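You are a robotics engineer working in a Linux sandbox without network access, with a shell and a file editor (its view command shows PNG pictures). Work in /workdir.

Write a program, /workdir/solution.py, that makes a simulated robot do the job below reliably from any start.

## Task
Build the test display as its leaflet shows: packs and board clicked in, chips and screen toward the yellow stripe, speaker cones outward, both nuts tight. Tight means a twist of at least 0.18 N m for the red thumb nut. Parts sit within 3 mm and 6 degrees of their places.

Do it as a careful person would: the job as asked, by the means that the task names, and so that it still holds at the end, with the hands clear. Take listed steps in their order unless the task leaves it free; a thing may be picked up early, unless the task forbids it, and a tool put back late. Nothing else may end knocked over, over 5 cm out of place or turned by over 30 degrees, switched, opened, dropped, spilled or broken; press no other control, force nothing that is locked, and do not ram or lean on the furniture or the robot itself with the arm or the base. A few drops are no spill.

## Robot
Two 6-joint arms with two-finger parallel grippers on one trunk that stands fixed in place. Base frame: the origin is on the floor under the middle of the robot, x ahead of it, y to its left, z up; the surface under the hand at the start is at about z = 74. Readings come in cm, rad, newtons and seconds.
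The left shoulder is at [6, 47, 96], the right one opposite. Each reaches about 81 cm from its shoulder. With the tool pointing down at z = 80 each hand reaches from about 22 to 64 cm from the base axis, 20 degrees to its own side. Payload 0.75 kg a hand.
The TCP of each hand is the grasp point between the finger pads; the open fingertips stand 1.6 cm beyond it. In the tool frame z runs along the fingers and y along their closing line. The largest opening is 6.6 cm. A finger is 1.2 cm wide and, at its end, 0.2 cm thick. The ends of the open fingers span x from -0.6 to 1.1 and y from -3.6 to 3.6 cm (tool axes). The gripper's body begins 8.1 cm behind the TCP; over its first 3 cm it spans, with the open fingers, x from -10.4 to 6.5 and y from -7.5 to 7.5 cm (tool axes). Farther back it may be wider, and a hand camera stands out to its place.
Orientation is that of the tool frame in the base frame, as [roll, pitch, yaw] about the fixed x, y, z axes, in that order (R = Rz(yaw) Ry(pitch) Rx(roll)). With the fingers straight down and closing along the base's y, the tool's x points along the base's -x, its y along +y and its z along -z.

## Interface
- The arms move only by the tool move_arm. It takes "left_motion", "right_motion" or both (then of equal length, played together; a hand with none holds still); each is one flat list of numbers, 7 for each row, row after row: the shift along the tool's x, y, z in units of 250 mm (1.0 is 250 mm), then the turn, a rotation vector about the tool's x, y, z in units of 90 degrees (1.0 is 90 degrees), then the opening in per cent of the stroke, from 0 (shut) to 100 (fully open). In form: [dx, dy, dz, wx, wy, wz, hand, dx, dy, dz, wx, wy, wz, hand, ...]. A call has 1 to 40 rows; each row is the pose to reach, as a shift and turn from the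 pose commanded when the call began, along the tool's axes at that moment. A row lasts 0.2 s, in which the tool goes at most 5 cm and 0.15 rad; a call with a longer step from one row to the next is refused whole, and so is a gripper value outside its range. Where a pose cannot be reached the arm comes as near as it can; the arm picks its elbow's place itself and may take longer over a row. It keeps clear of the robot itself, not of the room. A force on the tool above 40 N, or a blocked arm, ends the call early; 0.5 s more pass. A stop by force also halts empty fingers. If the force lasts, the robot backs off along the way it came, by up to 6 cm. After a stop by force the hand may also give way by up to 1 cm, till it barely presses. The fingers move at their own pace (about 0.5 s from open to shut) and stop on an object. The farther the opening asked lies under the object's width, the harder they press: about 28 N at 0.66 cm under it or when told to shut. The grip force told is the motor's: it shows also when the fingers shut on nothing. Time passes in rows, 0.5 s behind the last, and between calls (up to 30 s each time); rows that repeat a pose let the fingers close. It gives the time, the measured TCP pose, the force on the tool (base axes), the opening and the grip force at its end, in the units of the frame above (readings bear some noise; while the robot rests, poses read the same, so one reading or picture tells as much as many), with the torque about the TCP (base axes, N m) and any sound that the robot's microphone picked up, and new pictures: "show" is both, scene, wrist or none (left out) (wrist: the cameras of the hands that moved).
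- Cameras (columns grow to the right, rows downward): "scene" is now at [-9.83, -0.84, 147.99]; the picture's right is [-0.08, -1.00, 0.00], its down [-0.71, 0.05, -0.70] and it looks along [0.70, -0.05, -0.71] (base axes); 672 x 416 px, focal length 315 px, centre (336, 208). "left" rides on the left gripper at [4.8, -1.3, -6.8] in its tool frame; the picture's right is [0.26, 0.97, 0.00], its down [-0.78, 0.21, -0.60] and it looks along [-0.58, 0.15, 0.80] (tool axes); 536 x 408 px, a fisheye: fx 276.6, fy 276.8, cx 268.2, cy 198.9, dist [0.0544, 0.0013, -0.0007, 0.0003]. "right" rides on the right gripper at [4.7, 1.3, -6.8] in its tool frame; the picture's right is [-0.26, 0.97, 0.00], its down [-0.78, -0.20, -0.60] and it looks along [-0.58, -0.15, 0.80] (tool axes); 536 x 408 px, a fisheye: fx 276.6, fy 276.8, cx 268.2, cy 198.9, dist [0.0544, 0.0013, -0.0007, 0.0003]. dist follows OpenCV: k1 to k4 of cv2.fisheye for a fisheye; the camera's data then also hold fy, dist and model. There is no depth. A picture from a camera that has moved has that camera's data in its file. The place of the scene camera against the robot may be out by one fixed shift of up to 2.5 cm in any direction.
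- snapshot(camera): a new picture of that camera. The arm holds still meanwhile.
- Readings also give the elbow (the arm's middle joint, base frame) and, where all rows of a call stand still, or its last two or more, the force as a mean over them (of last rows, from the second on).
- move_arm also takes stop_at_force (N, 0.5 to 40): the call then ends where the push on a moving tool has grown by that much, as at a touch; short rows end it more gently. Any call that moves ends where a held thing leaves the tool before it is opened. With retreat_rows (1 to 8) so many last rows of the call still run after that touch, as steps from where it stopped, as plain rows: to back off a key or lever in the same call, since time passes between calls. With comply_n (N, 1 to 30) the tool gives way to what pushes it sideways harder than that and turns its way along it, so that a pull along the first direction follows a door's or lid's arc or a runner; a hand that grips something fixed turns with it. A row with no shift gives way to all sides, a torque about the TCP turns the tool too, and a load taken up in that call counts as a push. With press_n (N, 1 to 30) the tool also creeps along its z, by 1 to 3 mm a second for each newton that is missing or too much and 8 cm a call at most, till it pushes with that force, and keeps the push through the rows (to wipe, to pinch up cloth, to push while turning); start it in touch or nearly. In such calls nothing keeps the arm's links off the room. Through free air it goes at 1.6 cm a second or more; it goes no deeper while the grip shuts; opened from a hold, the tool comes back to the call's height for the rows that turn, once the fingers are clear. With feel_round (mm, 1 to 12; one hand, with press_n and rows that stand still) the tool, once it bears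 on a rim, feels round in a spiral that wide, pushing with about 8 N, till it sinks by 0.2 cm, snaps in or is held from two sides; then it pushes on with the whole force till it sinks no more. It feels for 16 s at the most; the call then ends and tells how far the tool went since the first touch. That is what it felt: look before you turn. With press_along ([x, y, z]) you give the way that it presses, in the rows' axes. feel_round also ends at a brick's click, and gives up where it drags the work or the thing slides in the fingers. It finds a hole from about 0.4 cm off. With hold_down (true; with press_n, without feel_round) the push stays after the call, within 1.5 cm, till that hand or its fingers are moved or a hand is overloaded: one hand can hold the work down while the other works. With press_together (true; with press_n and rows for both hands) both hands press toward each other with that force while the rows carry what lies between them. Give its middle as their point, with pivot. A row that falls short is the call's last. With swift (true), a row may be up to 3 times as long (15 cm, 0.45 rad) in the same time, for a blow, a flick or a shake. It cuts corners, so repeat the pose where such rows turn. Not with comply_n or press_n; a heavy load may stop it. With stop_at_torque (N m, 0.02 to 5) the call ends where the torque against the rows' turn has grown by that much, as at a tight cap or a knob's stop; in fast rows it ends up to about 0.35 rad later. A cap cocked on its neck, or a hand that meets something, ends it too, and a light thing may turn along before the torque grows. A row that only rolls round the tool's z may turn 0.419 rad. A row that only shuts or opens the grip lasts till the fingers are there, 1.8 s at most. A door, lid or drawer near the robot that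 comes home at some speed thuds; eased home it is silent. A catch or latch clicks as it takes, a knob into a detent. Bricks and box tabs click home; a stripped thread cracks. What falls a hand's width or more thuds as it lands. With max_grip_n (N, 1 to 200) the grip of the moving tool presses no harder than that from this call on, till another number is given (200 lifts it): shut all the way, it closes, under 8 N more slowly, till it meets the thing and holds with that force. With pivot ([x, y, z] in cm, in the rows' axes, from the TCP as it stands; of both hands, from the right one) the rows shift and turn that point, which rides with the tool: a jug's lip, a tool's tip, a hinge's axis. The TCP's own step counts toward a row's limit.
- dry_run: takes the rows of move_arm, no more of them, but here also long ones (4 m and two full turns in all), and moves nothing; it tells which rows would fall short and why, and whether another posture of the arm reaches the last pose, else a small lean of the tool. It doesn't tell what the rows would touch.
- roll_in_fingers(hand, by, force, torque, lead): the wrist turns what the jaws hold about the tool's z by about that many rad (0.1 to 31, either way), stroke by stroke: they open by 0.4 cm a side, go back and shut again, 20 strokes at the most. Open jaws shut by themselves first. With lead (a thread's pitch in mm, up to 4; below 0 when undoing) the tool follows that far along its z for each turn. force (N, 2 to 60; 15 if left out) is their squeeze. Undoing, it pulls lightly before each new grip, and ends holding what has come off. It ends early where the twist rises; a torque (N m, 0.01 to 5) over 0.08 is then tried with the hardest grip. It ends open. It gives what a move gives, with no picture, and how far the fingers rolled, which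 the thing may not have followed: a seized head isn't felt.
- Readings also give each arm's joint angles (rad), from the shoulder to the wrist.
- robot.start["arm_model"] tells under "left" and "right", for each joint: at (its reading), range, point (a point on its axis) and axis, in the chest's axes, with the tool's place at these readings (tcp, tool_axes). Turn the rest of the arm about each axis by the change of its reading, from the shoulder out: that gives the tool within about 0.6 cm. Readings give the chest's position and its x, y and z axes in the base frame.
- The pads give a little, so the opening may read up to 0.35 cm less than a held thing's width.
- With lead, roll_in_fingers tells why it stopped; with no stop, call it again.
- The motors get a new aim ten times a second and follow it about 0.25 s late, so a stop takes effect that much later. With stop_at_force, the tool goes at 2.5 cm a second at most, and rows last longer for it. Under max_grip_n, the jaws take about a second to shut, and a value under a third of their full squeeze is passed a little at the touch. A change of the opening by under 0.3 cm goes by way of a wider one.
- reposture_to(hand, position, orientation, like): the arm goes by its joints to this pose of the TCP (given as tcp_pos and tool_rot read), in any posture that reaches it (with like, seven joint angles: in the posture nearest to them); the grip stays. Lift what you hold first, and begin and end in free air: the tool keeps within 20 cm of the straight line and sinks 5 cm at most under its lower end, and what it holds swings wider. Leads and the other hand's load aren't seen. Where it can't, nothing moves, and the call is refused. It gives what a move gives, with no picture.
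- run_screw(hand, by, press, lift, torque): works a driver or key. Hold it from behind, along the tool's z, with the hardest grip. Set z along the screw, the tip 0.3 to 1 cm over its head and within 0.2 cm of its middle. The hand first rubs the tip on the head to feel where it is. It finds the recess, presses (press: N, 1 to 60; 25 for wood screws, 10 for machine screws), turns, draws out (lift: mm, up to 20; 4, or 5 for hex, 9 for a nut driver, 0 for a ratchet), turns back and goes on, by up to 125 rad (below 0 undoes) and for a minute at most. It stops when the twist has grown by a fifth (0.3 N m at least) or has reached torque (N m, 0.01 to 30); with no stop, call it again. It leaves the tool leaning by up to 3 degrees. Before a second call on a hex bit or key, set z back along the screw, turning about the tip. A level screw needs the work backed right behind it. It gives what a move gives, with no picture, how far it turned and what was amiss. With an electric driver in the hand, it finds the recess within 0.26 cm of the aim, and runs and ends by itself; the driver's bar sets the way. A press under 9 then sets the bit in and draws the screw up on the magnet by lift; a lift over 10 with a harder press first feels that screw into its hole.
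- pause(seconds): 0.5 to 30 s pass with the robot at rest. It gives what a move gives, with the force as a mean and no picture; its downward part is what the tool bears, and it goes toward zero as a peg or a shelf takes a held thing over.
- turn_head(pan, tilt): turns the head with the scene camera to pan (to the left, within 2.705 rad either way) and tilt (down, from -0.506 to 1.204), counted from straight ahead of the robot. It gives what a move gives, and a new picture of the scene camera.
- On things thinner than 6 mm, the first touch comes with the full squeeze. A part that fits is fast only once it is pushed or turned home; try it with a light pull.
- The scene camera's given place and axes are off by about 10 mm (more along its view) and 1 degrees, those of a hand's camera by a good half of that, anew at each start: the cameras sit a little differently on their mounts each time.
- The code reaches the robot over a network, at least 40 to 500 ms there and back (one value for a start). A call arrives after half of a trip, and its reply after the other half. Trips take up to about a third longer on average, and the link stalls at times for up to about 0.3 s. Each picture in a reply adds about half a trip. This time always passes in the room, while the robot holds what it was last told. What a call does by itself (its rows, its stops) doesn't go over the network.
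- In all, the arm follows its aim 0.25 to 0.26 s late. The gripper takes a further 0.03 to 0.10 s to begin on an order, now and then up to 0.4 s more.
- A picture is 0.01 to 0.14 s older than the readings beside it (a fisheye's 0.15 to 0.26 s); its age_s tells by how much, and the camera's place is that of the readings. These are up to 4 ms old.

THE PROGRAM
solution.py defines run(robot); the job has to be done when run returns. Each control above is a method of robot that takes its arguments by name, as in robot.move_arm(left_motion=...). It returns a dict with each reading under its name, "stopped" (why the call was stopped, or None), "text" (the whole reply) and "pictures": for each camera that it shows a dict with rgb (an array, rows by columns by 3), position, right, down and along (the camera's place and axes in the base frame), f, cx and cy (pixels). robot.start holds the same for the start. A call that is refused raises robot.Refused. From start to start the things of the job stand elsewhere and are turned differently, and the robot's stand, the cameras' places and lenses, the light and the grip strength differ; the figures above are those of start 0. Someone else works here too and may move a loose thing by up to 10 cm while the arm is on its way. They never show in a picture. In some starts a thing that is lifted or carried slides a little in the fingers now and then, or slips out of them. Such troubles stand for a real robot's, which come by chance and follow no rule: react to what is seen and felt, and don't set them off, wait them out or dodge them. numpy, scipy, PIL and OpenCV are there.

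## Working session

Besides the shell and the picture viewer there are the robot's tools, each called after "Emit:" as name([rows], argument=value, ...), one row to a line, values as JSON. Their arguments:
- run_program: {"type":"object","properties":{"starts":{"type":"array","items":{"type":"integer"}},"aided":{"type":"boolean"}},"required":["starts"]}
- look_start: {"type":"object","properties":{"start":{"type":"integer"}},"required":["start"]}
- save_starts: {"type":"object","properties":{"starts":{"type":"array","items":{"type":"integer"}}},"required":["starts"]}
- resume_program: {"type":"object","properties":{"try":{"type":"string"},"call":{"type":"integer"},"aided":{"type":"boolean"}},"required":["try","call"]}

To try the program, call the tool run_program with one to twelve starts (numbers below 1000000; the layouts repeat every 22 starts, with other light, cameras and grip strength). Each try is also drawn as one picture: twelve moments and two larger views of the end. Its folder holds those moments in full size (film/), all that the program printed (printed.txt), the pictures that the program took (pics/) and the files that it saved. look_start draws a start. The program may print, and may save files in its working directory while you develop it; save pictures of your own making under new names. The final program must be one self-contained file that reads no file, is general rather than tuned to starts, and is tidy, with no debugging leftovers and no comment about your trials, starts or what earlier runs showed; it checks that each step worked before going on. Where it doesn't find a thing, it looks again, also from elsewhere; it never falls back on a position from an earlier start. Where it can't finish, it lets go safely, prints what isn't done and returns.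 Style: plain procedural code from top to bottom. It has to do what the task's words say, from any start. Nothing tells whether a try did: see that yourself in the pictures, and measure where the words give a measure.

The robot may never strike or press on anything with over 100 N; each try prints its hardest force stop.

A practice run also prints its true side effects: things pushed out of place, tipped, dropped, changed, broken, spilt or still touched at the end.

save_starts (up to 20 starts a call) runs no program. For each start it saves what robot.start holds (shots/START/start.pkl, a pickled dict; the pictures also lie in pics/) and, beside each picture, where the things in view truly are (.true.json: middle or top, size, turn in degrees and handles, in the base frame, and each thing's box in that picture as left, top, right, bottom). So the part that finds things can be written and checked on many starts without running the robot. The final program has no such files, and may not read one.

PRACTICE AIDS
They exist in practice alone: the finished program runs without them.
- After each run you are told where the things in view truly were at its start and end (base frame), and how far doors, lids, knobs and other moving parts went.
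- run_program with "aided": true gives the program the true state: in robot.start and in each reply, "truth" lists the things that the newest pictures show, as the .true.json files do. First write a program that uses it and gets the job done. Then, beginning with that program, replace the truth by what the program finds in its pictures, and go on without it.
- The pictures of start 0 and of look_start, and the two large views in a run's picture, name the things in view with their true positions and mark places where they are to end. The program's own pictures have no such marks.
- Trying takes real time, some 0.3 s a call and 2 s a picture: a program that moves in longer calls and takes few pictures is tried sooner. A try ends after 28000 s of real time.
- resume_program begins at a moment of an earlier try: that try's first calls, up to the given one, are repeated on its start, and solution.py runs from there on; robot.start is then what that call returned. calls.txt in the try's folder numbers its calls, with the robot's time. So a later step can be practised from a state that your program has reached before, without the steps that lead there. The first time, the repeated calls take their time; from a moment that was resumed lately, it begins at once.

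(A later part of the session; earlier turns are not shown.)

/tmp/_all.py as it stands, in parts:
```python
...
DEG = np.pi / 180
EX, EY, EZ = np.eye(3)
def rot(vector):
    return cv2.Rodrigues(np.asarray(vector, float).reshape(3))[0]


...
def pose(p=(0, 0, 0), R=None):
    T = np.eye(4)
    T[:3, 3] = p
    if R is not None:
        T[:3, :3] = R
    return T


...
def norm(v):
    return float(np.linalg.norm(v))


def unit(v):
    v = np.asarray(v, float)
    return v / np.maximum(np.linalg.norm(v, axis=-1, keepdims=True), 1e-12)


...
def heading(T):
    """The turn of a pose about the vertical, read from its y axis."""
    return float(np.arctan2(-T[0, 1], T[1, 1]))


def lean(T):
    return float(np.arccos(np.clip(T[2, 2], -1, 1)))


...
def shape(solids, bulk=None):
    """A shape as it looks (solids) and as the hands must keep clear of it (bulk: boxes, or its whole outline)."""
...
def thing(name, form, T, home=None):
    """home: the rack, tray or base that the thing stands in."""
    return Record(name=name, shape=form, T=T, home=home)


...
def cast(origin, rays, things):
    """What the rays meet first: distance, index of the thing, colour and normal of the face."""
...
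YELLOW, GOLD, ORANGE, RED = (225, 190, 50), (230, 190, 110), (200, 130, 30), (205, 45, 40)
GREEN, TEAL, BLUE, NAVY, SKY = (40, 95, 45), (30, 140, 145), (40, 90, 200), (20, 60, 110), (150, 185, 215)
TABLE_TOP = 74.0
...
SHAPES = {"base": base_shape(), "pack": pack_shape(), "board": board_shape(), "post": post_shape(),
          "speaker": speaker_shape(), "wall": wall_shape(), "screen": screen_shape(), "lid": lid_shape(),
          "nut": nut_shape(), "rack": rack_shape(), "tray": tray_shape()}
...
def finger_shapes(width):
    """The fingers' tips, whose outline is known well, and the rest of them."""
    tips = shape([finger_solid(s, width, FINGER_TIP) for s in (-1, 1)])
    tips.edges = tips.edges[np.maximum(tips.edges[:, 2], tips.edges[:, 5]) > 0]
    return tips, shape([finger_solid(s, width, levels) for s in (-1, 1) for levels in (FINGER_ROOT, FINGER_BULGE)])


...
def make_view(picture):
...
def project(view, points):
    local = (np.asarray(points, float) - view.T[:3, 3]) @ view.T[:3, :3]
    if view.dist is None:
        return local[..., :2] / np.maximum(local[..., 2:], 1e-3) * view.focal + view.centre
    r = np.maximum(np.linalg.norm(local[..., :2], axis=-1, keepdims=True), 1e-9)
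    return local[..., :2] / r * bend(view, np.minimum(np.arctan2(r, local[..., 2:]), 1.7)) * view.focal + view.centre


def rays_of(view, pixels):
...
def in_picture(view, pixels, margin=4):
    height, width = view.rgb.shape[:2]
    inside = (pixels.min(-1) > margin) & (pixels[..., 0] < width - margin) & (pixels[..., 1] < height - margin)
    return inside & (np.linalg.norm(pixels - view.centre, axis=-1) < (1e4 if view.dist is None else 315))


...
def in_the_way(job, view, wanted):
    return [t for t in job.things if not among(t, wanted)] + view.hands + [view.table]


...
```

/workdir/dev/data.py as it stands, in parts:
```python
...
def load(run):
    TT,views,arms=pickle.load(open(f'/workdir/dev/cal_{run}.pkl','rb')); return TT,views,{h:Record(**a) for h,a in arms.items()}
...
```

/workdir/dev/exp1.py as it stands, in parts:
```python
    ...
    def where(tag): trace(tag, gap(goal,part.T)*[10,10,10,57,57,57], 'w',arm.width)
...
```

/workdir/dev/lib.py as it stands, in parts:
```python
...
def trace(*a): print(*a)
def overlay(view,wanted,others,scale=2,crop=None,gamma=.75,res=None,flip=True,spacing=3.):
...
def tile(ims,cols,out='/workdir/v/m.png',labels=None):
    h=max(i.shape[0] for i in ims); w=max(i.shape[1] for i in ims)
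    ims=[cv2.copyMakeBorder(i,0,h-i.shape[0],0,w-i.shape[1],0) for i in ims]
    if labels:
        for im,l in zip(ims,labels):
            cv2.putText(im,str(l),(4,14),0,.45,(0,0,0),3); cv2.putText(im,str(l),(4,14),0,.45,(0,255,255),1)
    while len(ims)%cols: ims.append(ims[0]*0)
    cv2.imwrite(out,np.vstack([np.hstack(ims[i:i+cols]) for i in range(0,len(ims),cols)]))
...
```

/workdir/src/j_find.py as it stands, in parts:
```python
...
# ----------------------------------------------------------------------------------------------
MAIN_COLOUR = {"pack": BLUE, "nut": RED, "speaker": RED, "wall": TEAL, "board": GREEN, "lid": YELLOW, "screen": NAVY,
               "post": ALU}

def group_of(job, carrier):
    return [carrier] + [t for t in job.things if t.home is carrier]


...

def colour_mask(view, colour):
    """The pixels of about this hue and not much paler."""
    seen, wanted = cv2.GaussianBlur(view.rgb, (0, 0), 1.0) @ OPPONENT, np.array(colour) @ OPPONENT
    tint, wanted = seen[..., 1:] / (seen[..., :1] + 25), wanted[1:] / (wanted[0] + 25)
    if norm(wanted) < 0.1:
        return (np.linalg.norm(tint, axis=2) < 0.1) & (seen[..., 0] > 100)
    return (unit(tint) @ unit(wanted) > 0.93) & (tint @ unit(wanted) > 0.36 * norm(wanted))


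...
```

View /workdir/v/m.png

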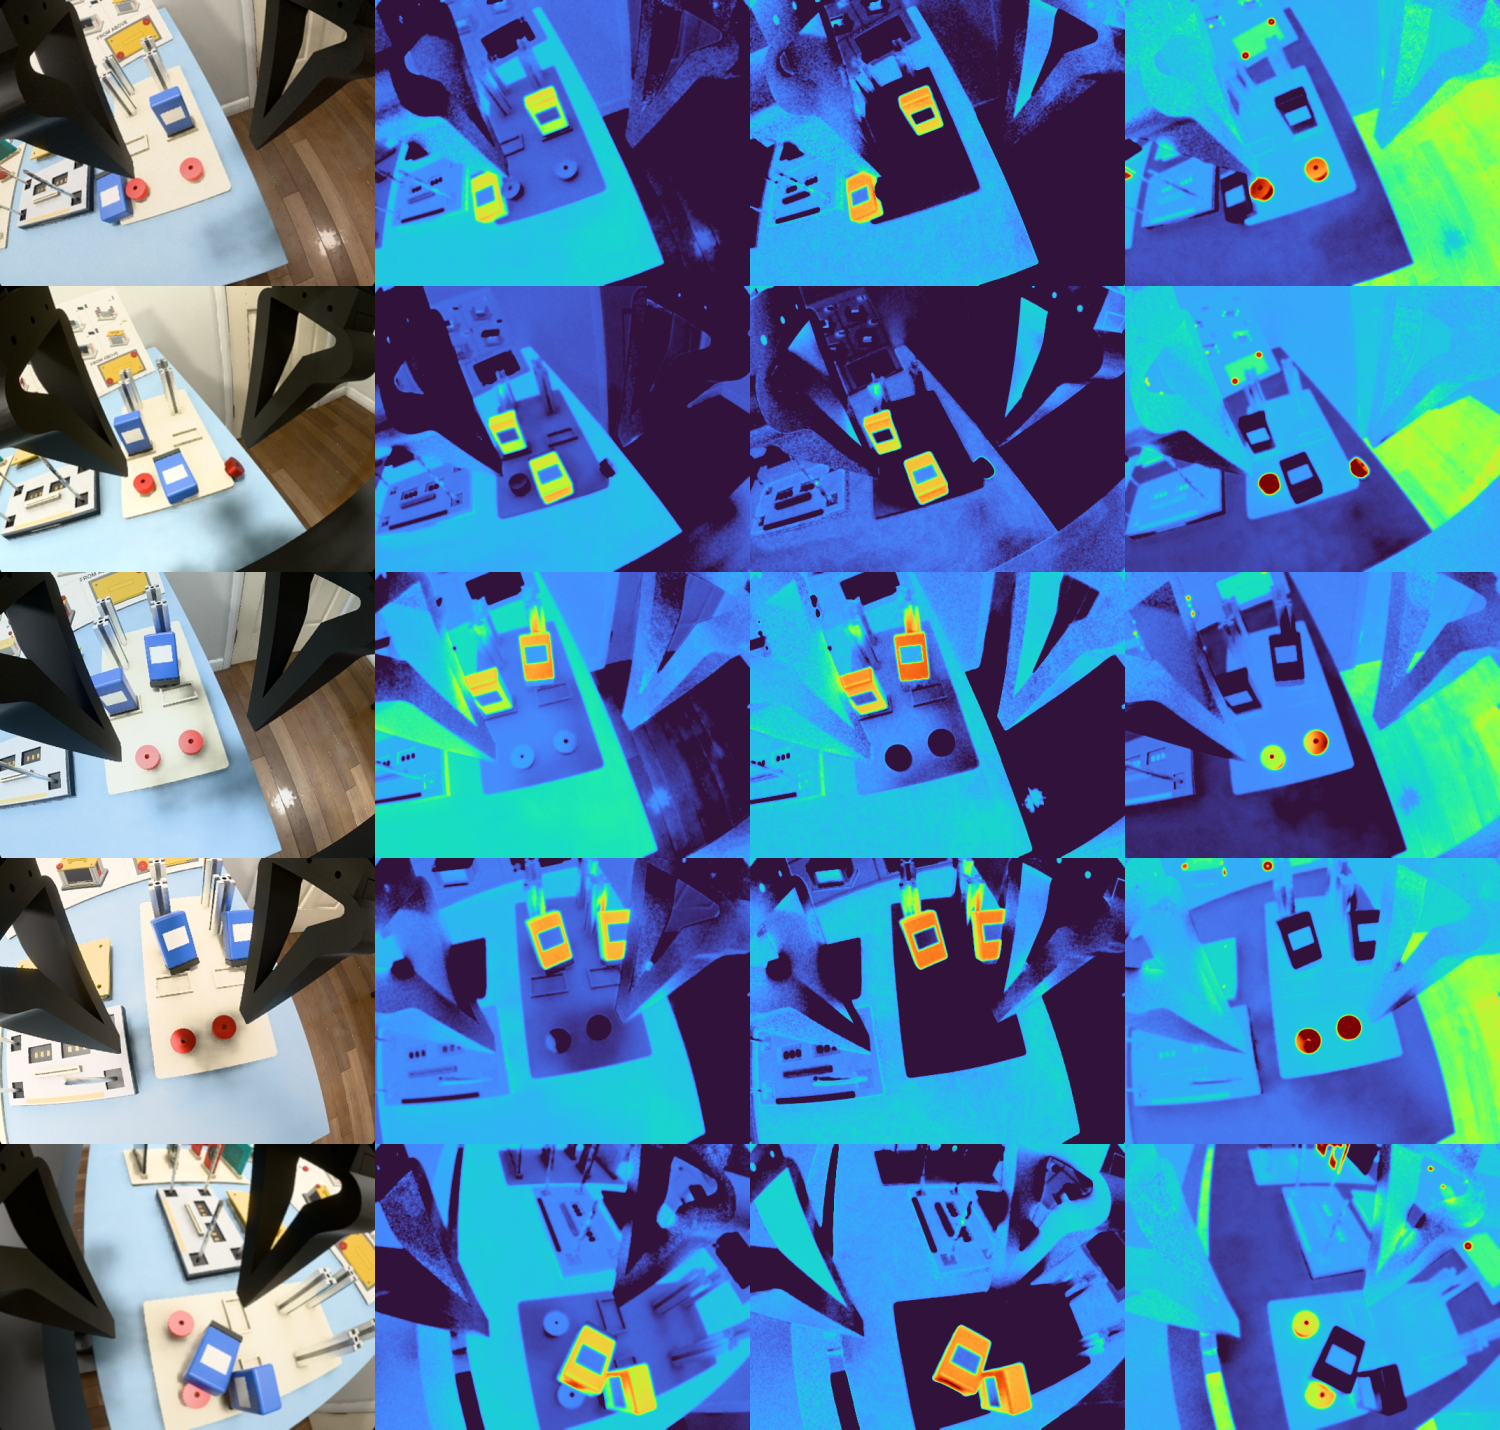

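```bash
cd /workdir && python3 - <<'E'
s=open('src/j_find.py').read()
a=s.index('def colour_mask'); 
s=s[:a]+'''def tint_map(view, colour):
    """From -1 to 1 for each pixel: how surely it is of the packs' blue or the nuts' red, glare or not."""
    r, g, b = np.moveaxis(view.light, 2, 0)
    if colour == BLUE:
        return np.clip((np.minimum(b - 2.1 * g + 1.1 * r, b - r) / (b + 0.02) - 0.26) / 0.15, -1, 1)
    return np.clip((np.minimum(r - 3 * g + 2 * b, r - b) / (r + 0.03) - 0.3) / 0.2, -1, 1)


def evidence(job, view, colour):
    """For each pixel: what speaks for the colour, for a dark and for a pale face, and how far known things are."""
    height, width = view.rgb.shape[:2]
    pixels = np.stack(np.meshgrid(np.arange(0.5, width, 2), np.arange(0.5, height, 2)), -1).reshape(-1, 2)
    depth, _, known, _ = cast(view.T[:3, 3], rays_of(view, pixels), in_the_way(job, view, []))
    depth, taken = (cv2.resize(np.float32(a).reshape(height // 2, -1), (width, height), interpolation=cv2.INTER_NEAREST)
                    for a in (depth * in_picture(view, pixels, 1), (known == colour).all(1)))
    tint = tint_map(view, colour)
    grey = np.clip(view.light.max(2) / np.percentile(view.light, 85) / 0.3, 0, 2) - 1
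    other = np.maximum(tint_map(view, RED if colour == BLUE else BLUE), 0)
    faces = [np.minimum(tint, 1 - cv2.dilate(taken, np.ones((5, 5)))), np.minimum(-tint, -grey), np.minimum(-tint, grey * 0.3)]
    return Record(view=view, faces=np.float32(faces * (1 - other)).reshape(3, -1), depth=depth.ravel())


@functools.cache
def skin_of(kind):
    """Points spread over a part, about its middle: their normals, areas and faces (coloured, dark or pale)."""
    form, pieces = SHAPES[kind], []
    spacing = form.radius / 9
    for way in np.vstack([np.eye(3), -np.eye(3)]):
        spans = [np.linspace(-h, h, 2 * int(2 * h / spacing) + 3)[1::2] * (w == 0) for h, w in zip(form.high - form.middle, way)]
        rays = unit(np.unique(list(itertools.product(*spans)), axis=0) - way * 900)
        distance, owner, colour, normal = cast(form.middle + way * 900, rays, [thing(kind, form, np.eye(4))])
        keep = (owner == 0) & (normal @ way > np.abs(normal).max(1) - 1e-3)
        area = (form.high - form.low)[way == 0].prod() / len(rays)
        face = np.where((colour == TINTS[kind]).all(1), 0, np.where(colour.max(1) < 100, 1, 2))
        pieces.append([a[keep] for a in (way * 900 + rays * distance[:, None], normal * area / np.maximum(normal @ way, 0.5)[:, None], face)])
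    return [np.concatenate(p) for p in zip(*pieces)]


def look_up(clue, points):
    """The pixel of each point, and whether it is in plain view."""
    height, width = clue.view.rgb.shape[:2]
    pixels = np.rint(project(clue.view, points)).astype(int)
    index = np.clip(pixels[..., 1], 0, height - 1) * width + np.clip(pixels[..., 0], 0, width - 1)
    return index, np.linalg.norm(points - clue.view.T[:3, 3], axis=-1) < clue.depth[index] + 0.4


def likeness(clues, kind, places, turns):
    """For each pose of a part's middle: the area that shows as it should less the area that doesn't, and both together."""
    local, normals, faces = skin_of(kind)
    points, normals = places[:, None] + local @ turns.transpose(0, 2, 1), normals @ turns.transpose(0, 2, 1)
    score = whole = 0
    for clue in clues:
        index, free = look_up(clue, points)
        area = np.maximum((normals * unit(clue.view.T[:3, 3] - points)).sum(2), 0) * free
        score, whole = score + (area * clue.faces[faces, index]).sum(1), whole + area.sum(1)
    low = points[..., 2].min(1) - TABLE_TOP
    return score - whole * (np.maximum(-low, 0) + np.maximum(low - 1.3, 0)) * 0.3, whole


def resting_turns(kind):
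    tips = [EY * tip for tip in range(0, 91, 15)] + [EX * 90] * (kind == "pack")
    return np.array([rot(EZ * yaw * DEG) @ rot(tip * DEG) for tip in tips for yaw in range(0, 360, 15)])


def search_loose(job, views, kind, around, reach):
    """The part of this kind that best explains the patches of its colour in all the views, or None."""
    clues, dice = [evidence(job, view, TINTS[kind]) for view in views], np.random.default_rng(0)
    steps = np.arange(-reach, reach, 0.5)
    spots = np.array(list(itertools.product(steps + around[0], steps + around[1], TABLE_TOP + np.arange(0.8, 4.5, 0.6))))
    votes = np.array([clue.faces[0, index] * free for clue in clues for index, free in [look_up(clue, spots)]])
    spots = spots[(votes.sum(0) > 1.5) & (votes.min(0) > -0.5) & (spots[:, 0] < job.back + 2)]
    if not len(spots):
        return None
    turns = dice.choice(resting_turns(kind), 4000)
    places = dice.choice(spots, 4000) * [1, 1, 0] + dice.normal(size=(4000, 3)) * 0.3
    places[:, 2] += TABLE_TOP + 0.5 - (skin_of(kind)[0] @ turns[:, 2].T).min(0)
    scores = np.concatenate([likeness(clues, kind, p, R)[0] for p, R in zip(np.split(places, 10), np.split(turns, 10))])
    for keep, size in [(60, 1.0)] * 3 + [(25, 0.6)] * 4 + [(10, 0.35)] * 4 + [(3, 0.15)] * 4:
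        best, rows = np.argsort(-scores)[:keep], np.arange(keep)
        jitter = dice.normal(size=(400 // keep, keep, 6)) * dice.random((400 // keep, keep, 1)) * size * np.repeat([0.5, 0.25], 3)
        jitter[0] = 0
        places = (places[best] + jitter[..., :3]).reshape(-1, 3)
        turns = Rotation.from_rotvec(jitter[..., 3:].reshape(-1, 3)).as_matrix() @ np.tile(turns[best], (400 // keep, 1, 1))
        scores, whole = likeness(clues, kind, places, turns)
        best = scores.reshape(-1, keep).argmax(0) * keep + rows
        places, turns, scores, whole = places[best], turns[best], scores[best], whole[best]
    best = scores.argmax()
    part = thing(kind, SHAPES[kind], pose(places[best], turns[best]) @ pose(-SHAPES[kind].middle))
    trace("loose", kind, scores[best] / whole[best], whole[best], places[best], lean(part.T) / DEG, heading(part.T) / DEG)
    return part if scores[best] > 0.45 * whole[best] and whole[best] > 0.9 * part.shape.radius ** 2 else None
'''
a=s.index('MAIN_COLOUR'); b=s.index('def group_of')
s=s[:a]+'TINTS = {"pack": BLUE, "nut": RED, "speaker": RED}\n\n\n'+s[b:]
open('src/j_find.py','w').write(s)
E
cat > dev/t19.py <<'E'
exec(open('/workdir/dev/lib.py').read())
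def show(*a): pass
PAIRS={3:(66,62,65),12:(64,72,70),14:(63,65,59),17:(65,60,67),18:(68,65,62)}
ims=[];L=[]
for s in map(int,sys.argv[1:]):
    TT,views,arms=pickle.load(open(f'/workdir/dev/cal_006_start{s}.pkl','rb'))
    job=Record(things=[thing(n,SHAPES[n],T) for n,T,t in TT if n in SHAPES and n not in('pack','nut')],back=70)
    tray=[t for t in job.things if t.name=='tray'][0]
    V=[]
    for i in PAIRS[s]:
        v=[v for v in views if v['i']==i][0]; view=make_view(v['pic']); view.T=v['T']; view.hands=[thing('fingers',f,v['tool']) for f in finger_shapes(round(v['w'],2))]; V.append(view)
    new=[]; print(s,[(n,np.round(T[:2,3],1).tolist(),round(t)) for n,T,t in TT if n in('pack','nut')])
    for kind in('pack','nut'):
        for k in range(3):
            t0=time.time(); part=search_loose(job,V,kind,tray.T[:3,3],18); print('   %.1fs'%(time.time()-t0),part is not None)
            if not part: break
            job.things.append(part); new.append(part)
    for view in V: ims.append(overlay(view,new,in_the_way(job,view,new),1.0)); L.append(s)
tile(ims,3,labels=L)
E
python3 dev/t19.py 3 12 14 17 18
```

```text
3 [('pack', [36.5, -22.7], 90), ('nut', [36.1, -26.1], 0), ('pack', [43.3, -33.0], 0), ('nut', [36.3, -33.1], 0)]
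loose pack 0.4878089986782034 73.90826238813271 [ 36.51 -22.58  75.44] 92.96702459849429 -173.69022022633675
   3.3s True
loose pack 0.4026699067408017 49.87749316740976 [ 43.51 -33.03  77.7 ] 4.120969750729896 -177.70839688046013
   3.3s False
loose nut 0.897552745085972 17.872428404198885 [ 36.08 -25.98  75.35] 2.0581804094777087 150.75121307000072
   2.6s True
loose nut 0.8214771802878215 17.445117648134467 [ 36.3  -33.1   75.34] 4.277410016604534 -3.418351597177348
   3.2s True
   0.5s False
12 [('pack', [38.8, -15.6], 0), ('nut', [31.9, -15.1], 0), ('pack', [31.5, -19.1], 90), ('nut', [29.4, -26.0], 49)]
loose pack 0.4973487629362129 17.01048587787368 [ 44.27 -13.98  77.53] 61.59360382623232 -173.45429720136684
   3.3s True
loose pack 0.3061172301179082 63.22310578416388 [ 31.65 -18.98  75.31] 92.22083584739205 -177.06857261419017
   3.1s False
loose nut 0.7130664212320577 15.318289160803278 [ 29.49 -26.07  75.05] 50.801983936194375 -66.22889508610109
   2.5s True
loose nut 0.7351439703586976 11.026512666529772 [ 31.85 -15.25  75.5 ] 90.33416638387298 33.12789901410186
   2.7s True
   0.5s False
14 [('pack', [40.2, -11.6], 0), ('nut', [32.6, -13.5], 0), ('pack', [43.8, -17.9], 42), ('nut', [32.9, -18.4], 0)]
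loose pack 0.6509692198379565 63.3430785250214 [ 43.85 -18.02  77.59] 40.58880505141645 -15.07739193637791
   3.4s True
loose pack 0.4077749347302078 54.53800296249463 [ 40.23 -11.24  77.79] 1.6371210765677617 178.1106145731724
   3.2s False
loose nut 0.8410775918223072 17.172803221700907 [ 32.96 -18.54  75.4 ] 6.717601880060507 75.4336606371454
   2.7s True
loose nut 0.7885173920904611 12.797870830168543 [ 32.66 -13.61  75.35] 12.206855539150064 46.85004953963593
   2.7s True
   0.5s False
17 [('pack', [50.8, -25.7], 37), ('nut', [39.9, -24.2], 0), ('pack', [50.1, -33.6], 48), ('nut', [40.4, -28.8], 0)]
loose pack 0.6365958696080511 70.27759430305639 [ 50.21 -33.71  77.37] 51.30844481547544 1.5431156447817727
   3.2s True
loose pack 0.5618698444316921 77.77235959312037 [ 50.87 -25.74  77.66] 35.92850427435131 12.56170758827996
   2.8s True
   0.4s False
loose nut 0.8480832489297752 17.124159638091122 [ 39.97 -24.3   75.44] 12.853562995165511 103.75250839320658
   2.8s True
loose nut 0.8385513384269947 17.182286161587818 [ 40.4  -28.83  75.46] 14.755217083679597 148.10700592059376
   2.6s True
   0.5s False
18 [('pack', [30.0, -32.9], 75), ('nut', [28.0, -28.7], 0), ('pack', [31.5, -36.9], 0), ('nut', [27.2, -35.8], 3)]
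loose pack 0.49381839747316886 71.6607440827773 [ 29.87 -33.09  76.29] 74.7445094046165 -136.04663577507395
   3.1s True
loose pack 0.29429539755904766 43.80853988906645 [ 31.33 -36.64  77.77] 3.063191234518129 -1.0671765658955321
   3.0s False
loose nut 0.8679519402441918 13.621569641622578 [ 27.34 -35.79  75.47] 23.800510334228267 -157.77758574515164
   2.5s True
loose nut 0.7359106439881479 13.89954697755832 [ 27.97 -28.66  75.07] 6.626711195251319 -118.42771241967114
   2.6s True
   0.5s False
```

```bash
cd /workdir && cat > dev/t20.py <<'E'
exec(open('/workdir/dev/lib.py').read())
PAIRS={3:(66,62,65),12:(64,72,70),18:(68,65,62)}
ims=[]
for s in PAIRS:
    TT,views,arms=pickle.load(open(f'/workdir/dev/cal_006_start{s}.pkl','rb'))
    for i in PAIRS[s][1:]:
      v=[v for v in views if v['i']==i][0]; view=make_view(v['pic']); view.T=v['T']
      rgb=cv2.GaussianBlur(view.rgb,(0,0),.8); R,G,B=np.moveaxis(rgb,2,0)
      blue=(B-G)/(B+G+30)
      L=view.light; r,g,b=np.moveaxis(L,2,0); f=np.minimum(b-2.1*g+1.1*r,b-r)/(b+.02)
      cm=lambda x,lo,hi: cv2.applyColorMap(np.uint8(np.clip((x-lo)/(hi-lo),0,1)*255),cv2.COLORMAP_TURBO)
      ims+=[cv2.resize(cv2.rotate(i,cv2.ROTATE_180),None,fx=.6,fy=.6,interpolation=cv2.INTER_AREA) for i in(np.uint8(view.rgb[...,::-1]),cm(blue,-.1,.4),cm(f,-.3,.7),cm(tint_map(view,RED),-1,1))]
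tile(ims,4)
E
python3 dev/t20.py
```

```text
(no output)
```

View /workdir/v/m.png

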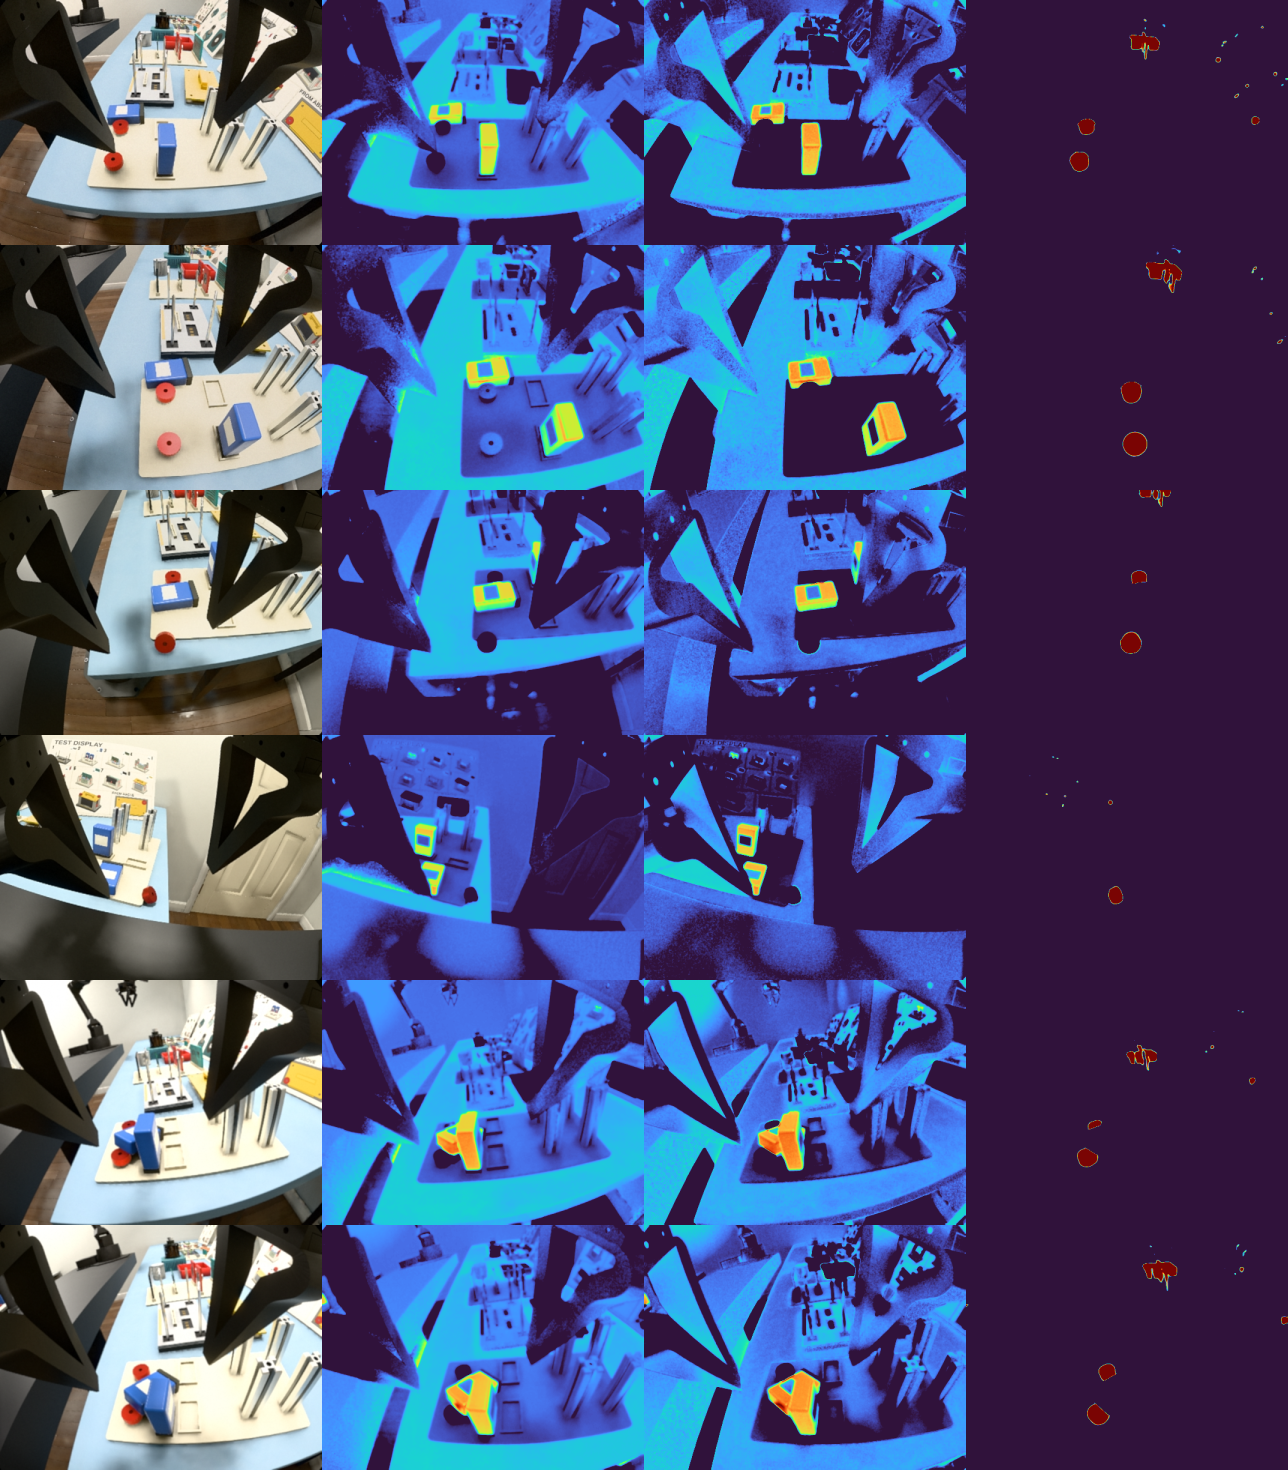

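```bash
cd /workdir && python3 - <<'E'
s=open('src/j_find.py').read()
s=s.replace("(b + 0.02) - 0.26) / 0.15","(b + 0.02) - 0.21) / 0.08")
old=s[s.index("    grey = np.clip(view.light.max(2)"):s.index("    return Record(view=view, faces")]
new='''    bright = view.light.max(2)
    pale = np.clip(bright / np.percentile(view.light, 85) / 0.3, 0, 2) - 1
    hole = 1 - bright / (cv2.morphologyEx(bright, cv2.MORPH_CLOSE, np.ones((9, 9))) + 0.01)
    other = np.maximum(tint_map(view, RED if colour == BLUE else BLUE), 0)
    faces = [np.minimum(tint, 1 - cv2.dilate(taken, np.ones((5, 5)))),
             np.minimum(-tint, -pale) if colour == BLUE else 8 * hole * (tint > 0), np.minimum(-tint, pale * 0.5)]
'''
s=s.replace(old,new).replace(', "speaker": RED}','}')
open('src/j_find.py','w').write(s)
E
python3 dev/t19.py 3 12 14 17 18 | awk '{if($1=="loose"){printf "%s %.2f %.0f ",$2,$3,$4; for(i=5;i<=NF;i++) printf "%s ", substr($i,1,6); print ""} else if($2!="True"&&$2!="False") print}'
```

```text
3 [('pack', [36.5, -22.7], 90), ('nut', [36.1, -26.1], 0), ('pack', [43.3, -33.0], 0), ('nut', [36.3, -33.1], 0)]
pack 0.66 74 [ 36.54 -22.61 75.48] 93.533 -175.1 
pack 0.66 50 [ 43.43 -33.02 77.74] 3.4947 -179.8 
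nut 1.08 18 [ 36.05 -25.89 75.32] 17.167 -70.81 
nut 1.04 17 [ 36.33 -33.06 75.32] 7.1860 -1.848 
12 [('pack', [38.8, -15.6], 0), ('nut', [31.9, -15.1], 0), ('pack', [31.5, -19.1], 90), ('nut', [29.4, -26.0], 49)]
pack 0.56 63 [ 31.61 -19.01 75.41] 91.073 -177.9 
pack 0.54 51 [ 39.57 -15.46 77.53] 7.8452 1.2308 
nut 0.81 16 [ 29.4 -26.19 75.1 ] 37.381 -96.34 
nut 0.95 11 [ 32.04 -15.08 75.2 ] 3.2173 48.546 
14 [('pack', [40.2, -11.6], 0), ('nut', [32.6, -13.5], 0), ('pack', [43.8, -17.9], 42), ('nut', [32.9, -18.4], 0)]
pack 0.76 64 [ 43.87 -17.99 77.61] 40.688 -14.66 
pack 0.62 55 [ 40.22 -11.34 77.82] 0.9206 177.09 
nut 0.98 18 [ 33.01 -18.5 75.32] 3.3759 -87.60 
nut 0.90 13 [ 32.69 -13.61 75.32] 10.134 151.38 
17 [('pack', [50.8, -25.7], 37), ('nut', [39.9, -24.2], 0), ('pack', [50.1, -33.6], 48), ('nut', [40.4, -28.8], 0)]
pack 0.77 69 [ 50.13 -33.63 77.48] 45.704 0.0189 
pack 0.67 78 [ 50.8 -25.75 77.65] 36.832 13.843 
nut 1.03 18 [ 39.96 -24.22 75.31] 1.7420 -29.51 
nut 0.99 18 [ 40.37 -28.77 75.32] 1.1753 61.030 
18 [('pack', [30.0, -32.9], 75), ('nut', [28.0, -28.7], 0), ('pack', [31.5, -36.9], 0), ('nut', [27.2, -35.8], 3)]
pack 0.57 72 [ 29.96 -33.04 76.26] 74.198 -134.8 
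pack 0.43 46 [ 31.47 -36.72 77.68] 1.2563 174.02 
nut 1.01 14 [ 27.3 -35.81 75.41] 5.2377 -134.8 
nut 0.93 14 [ 27.97 -28.62 75.06] 10.459 148.74 
```

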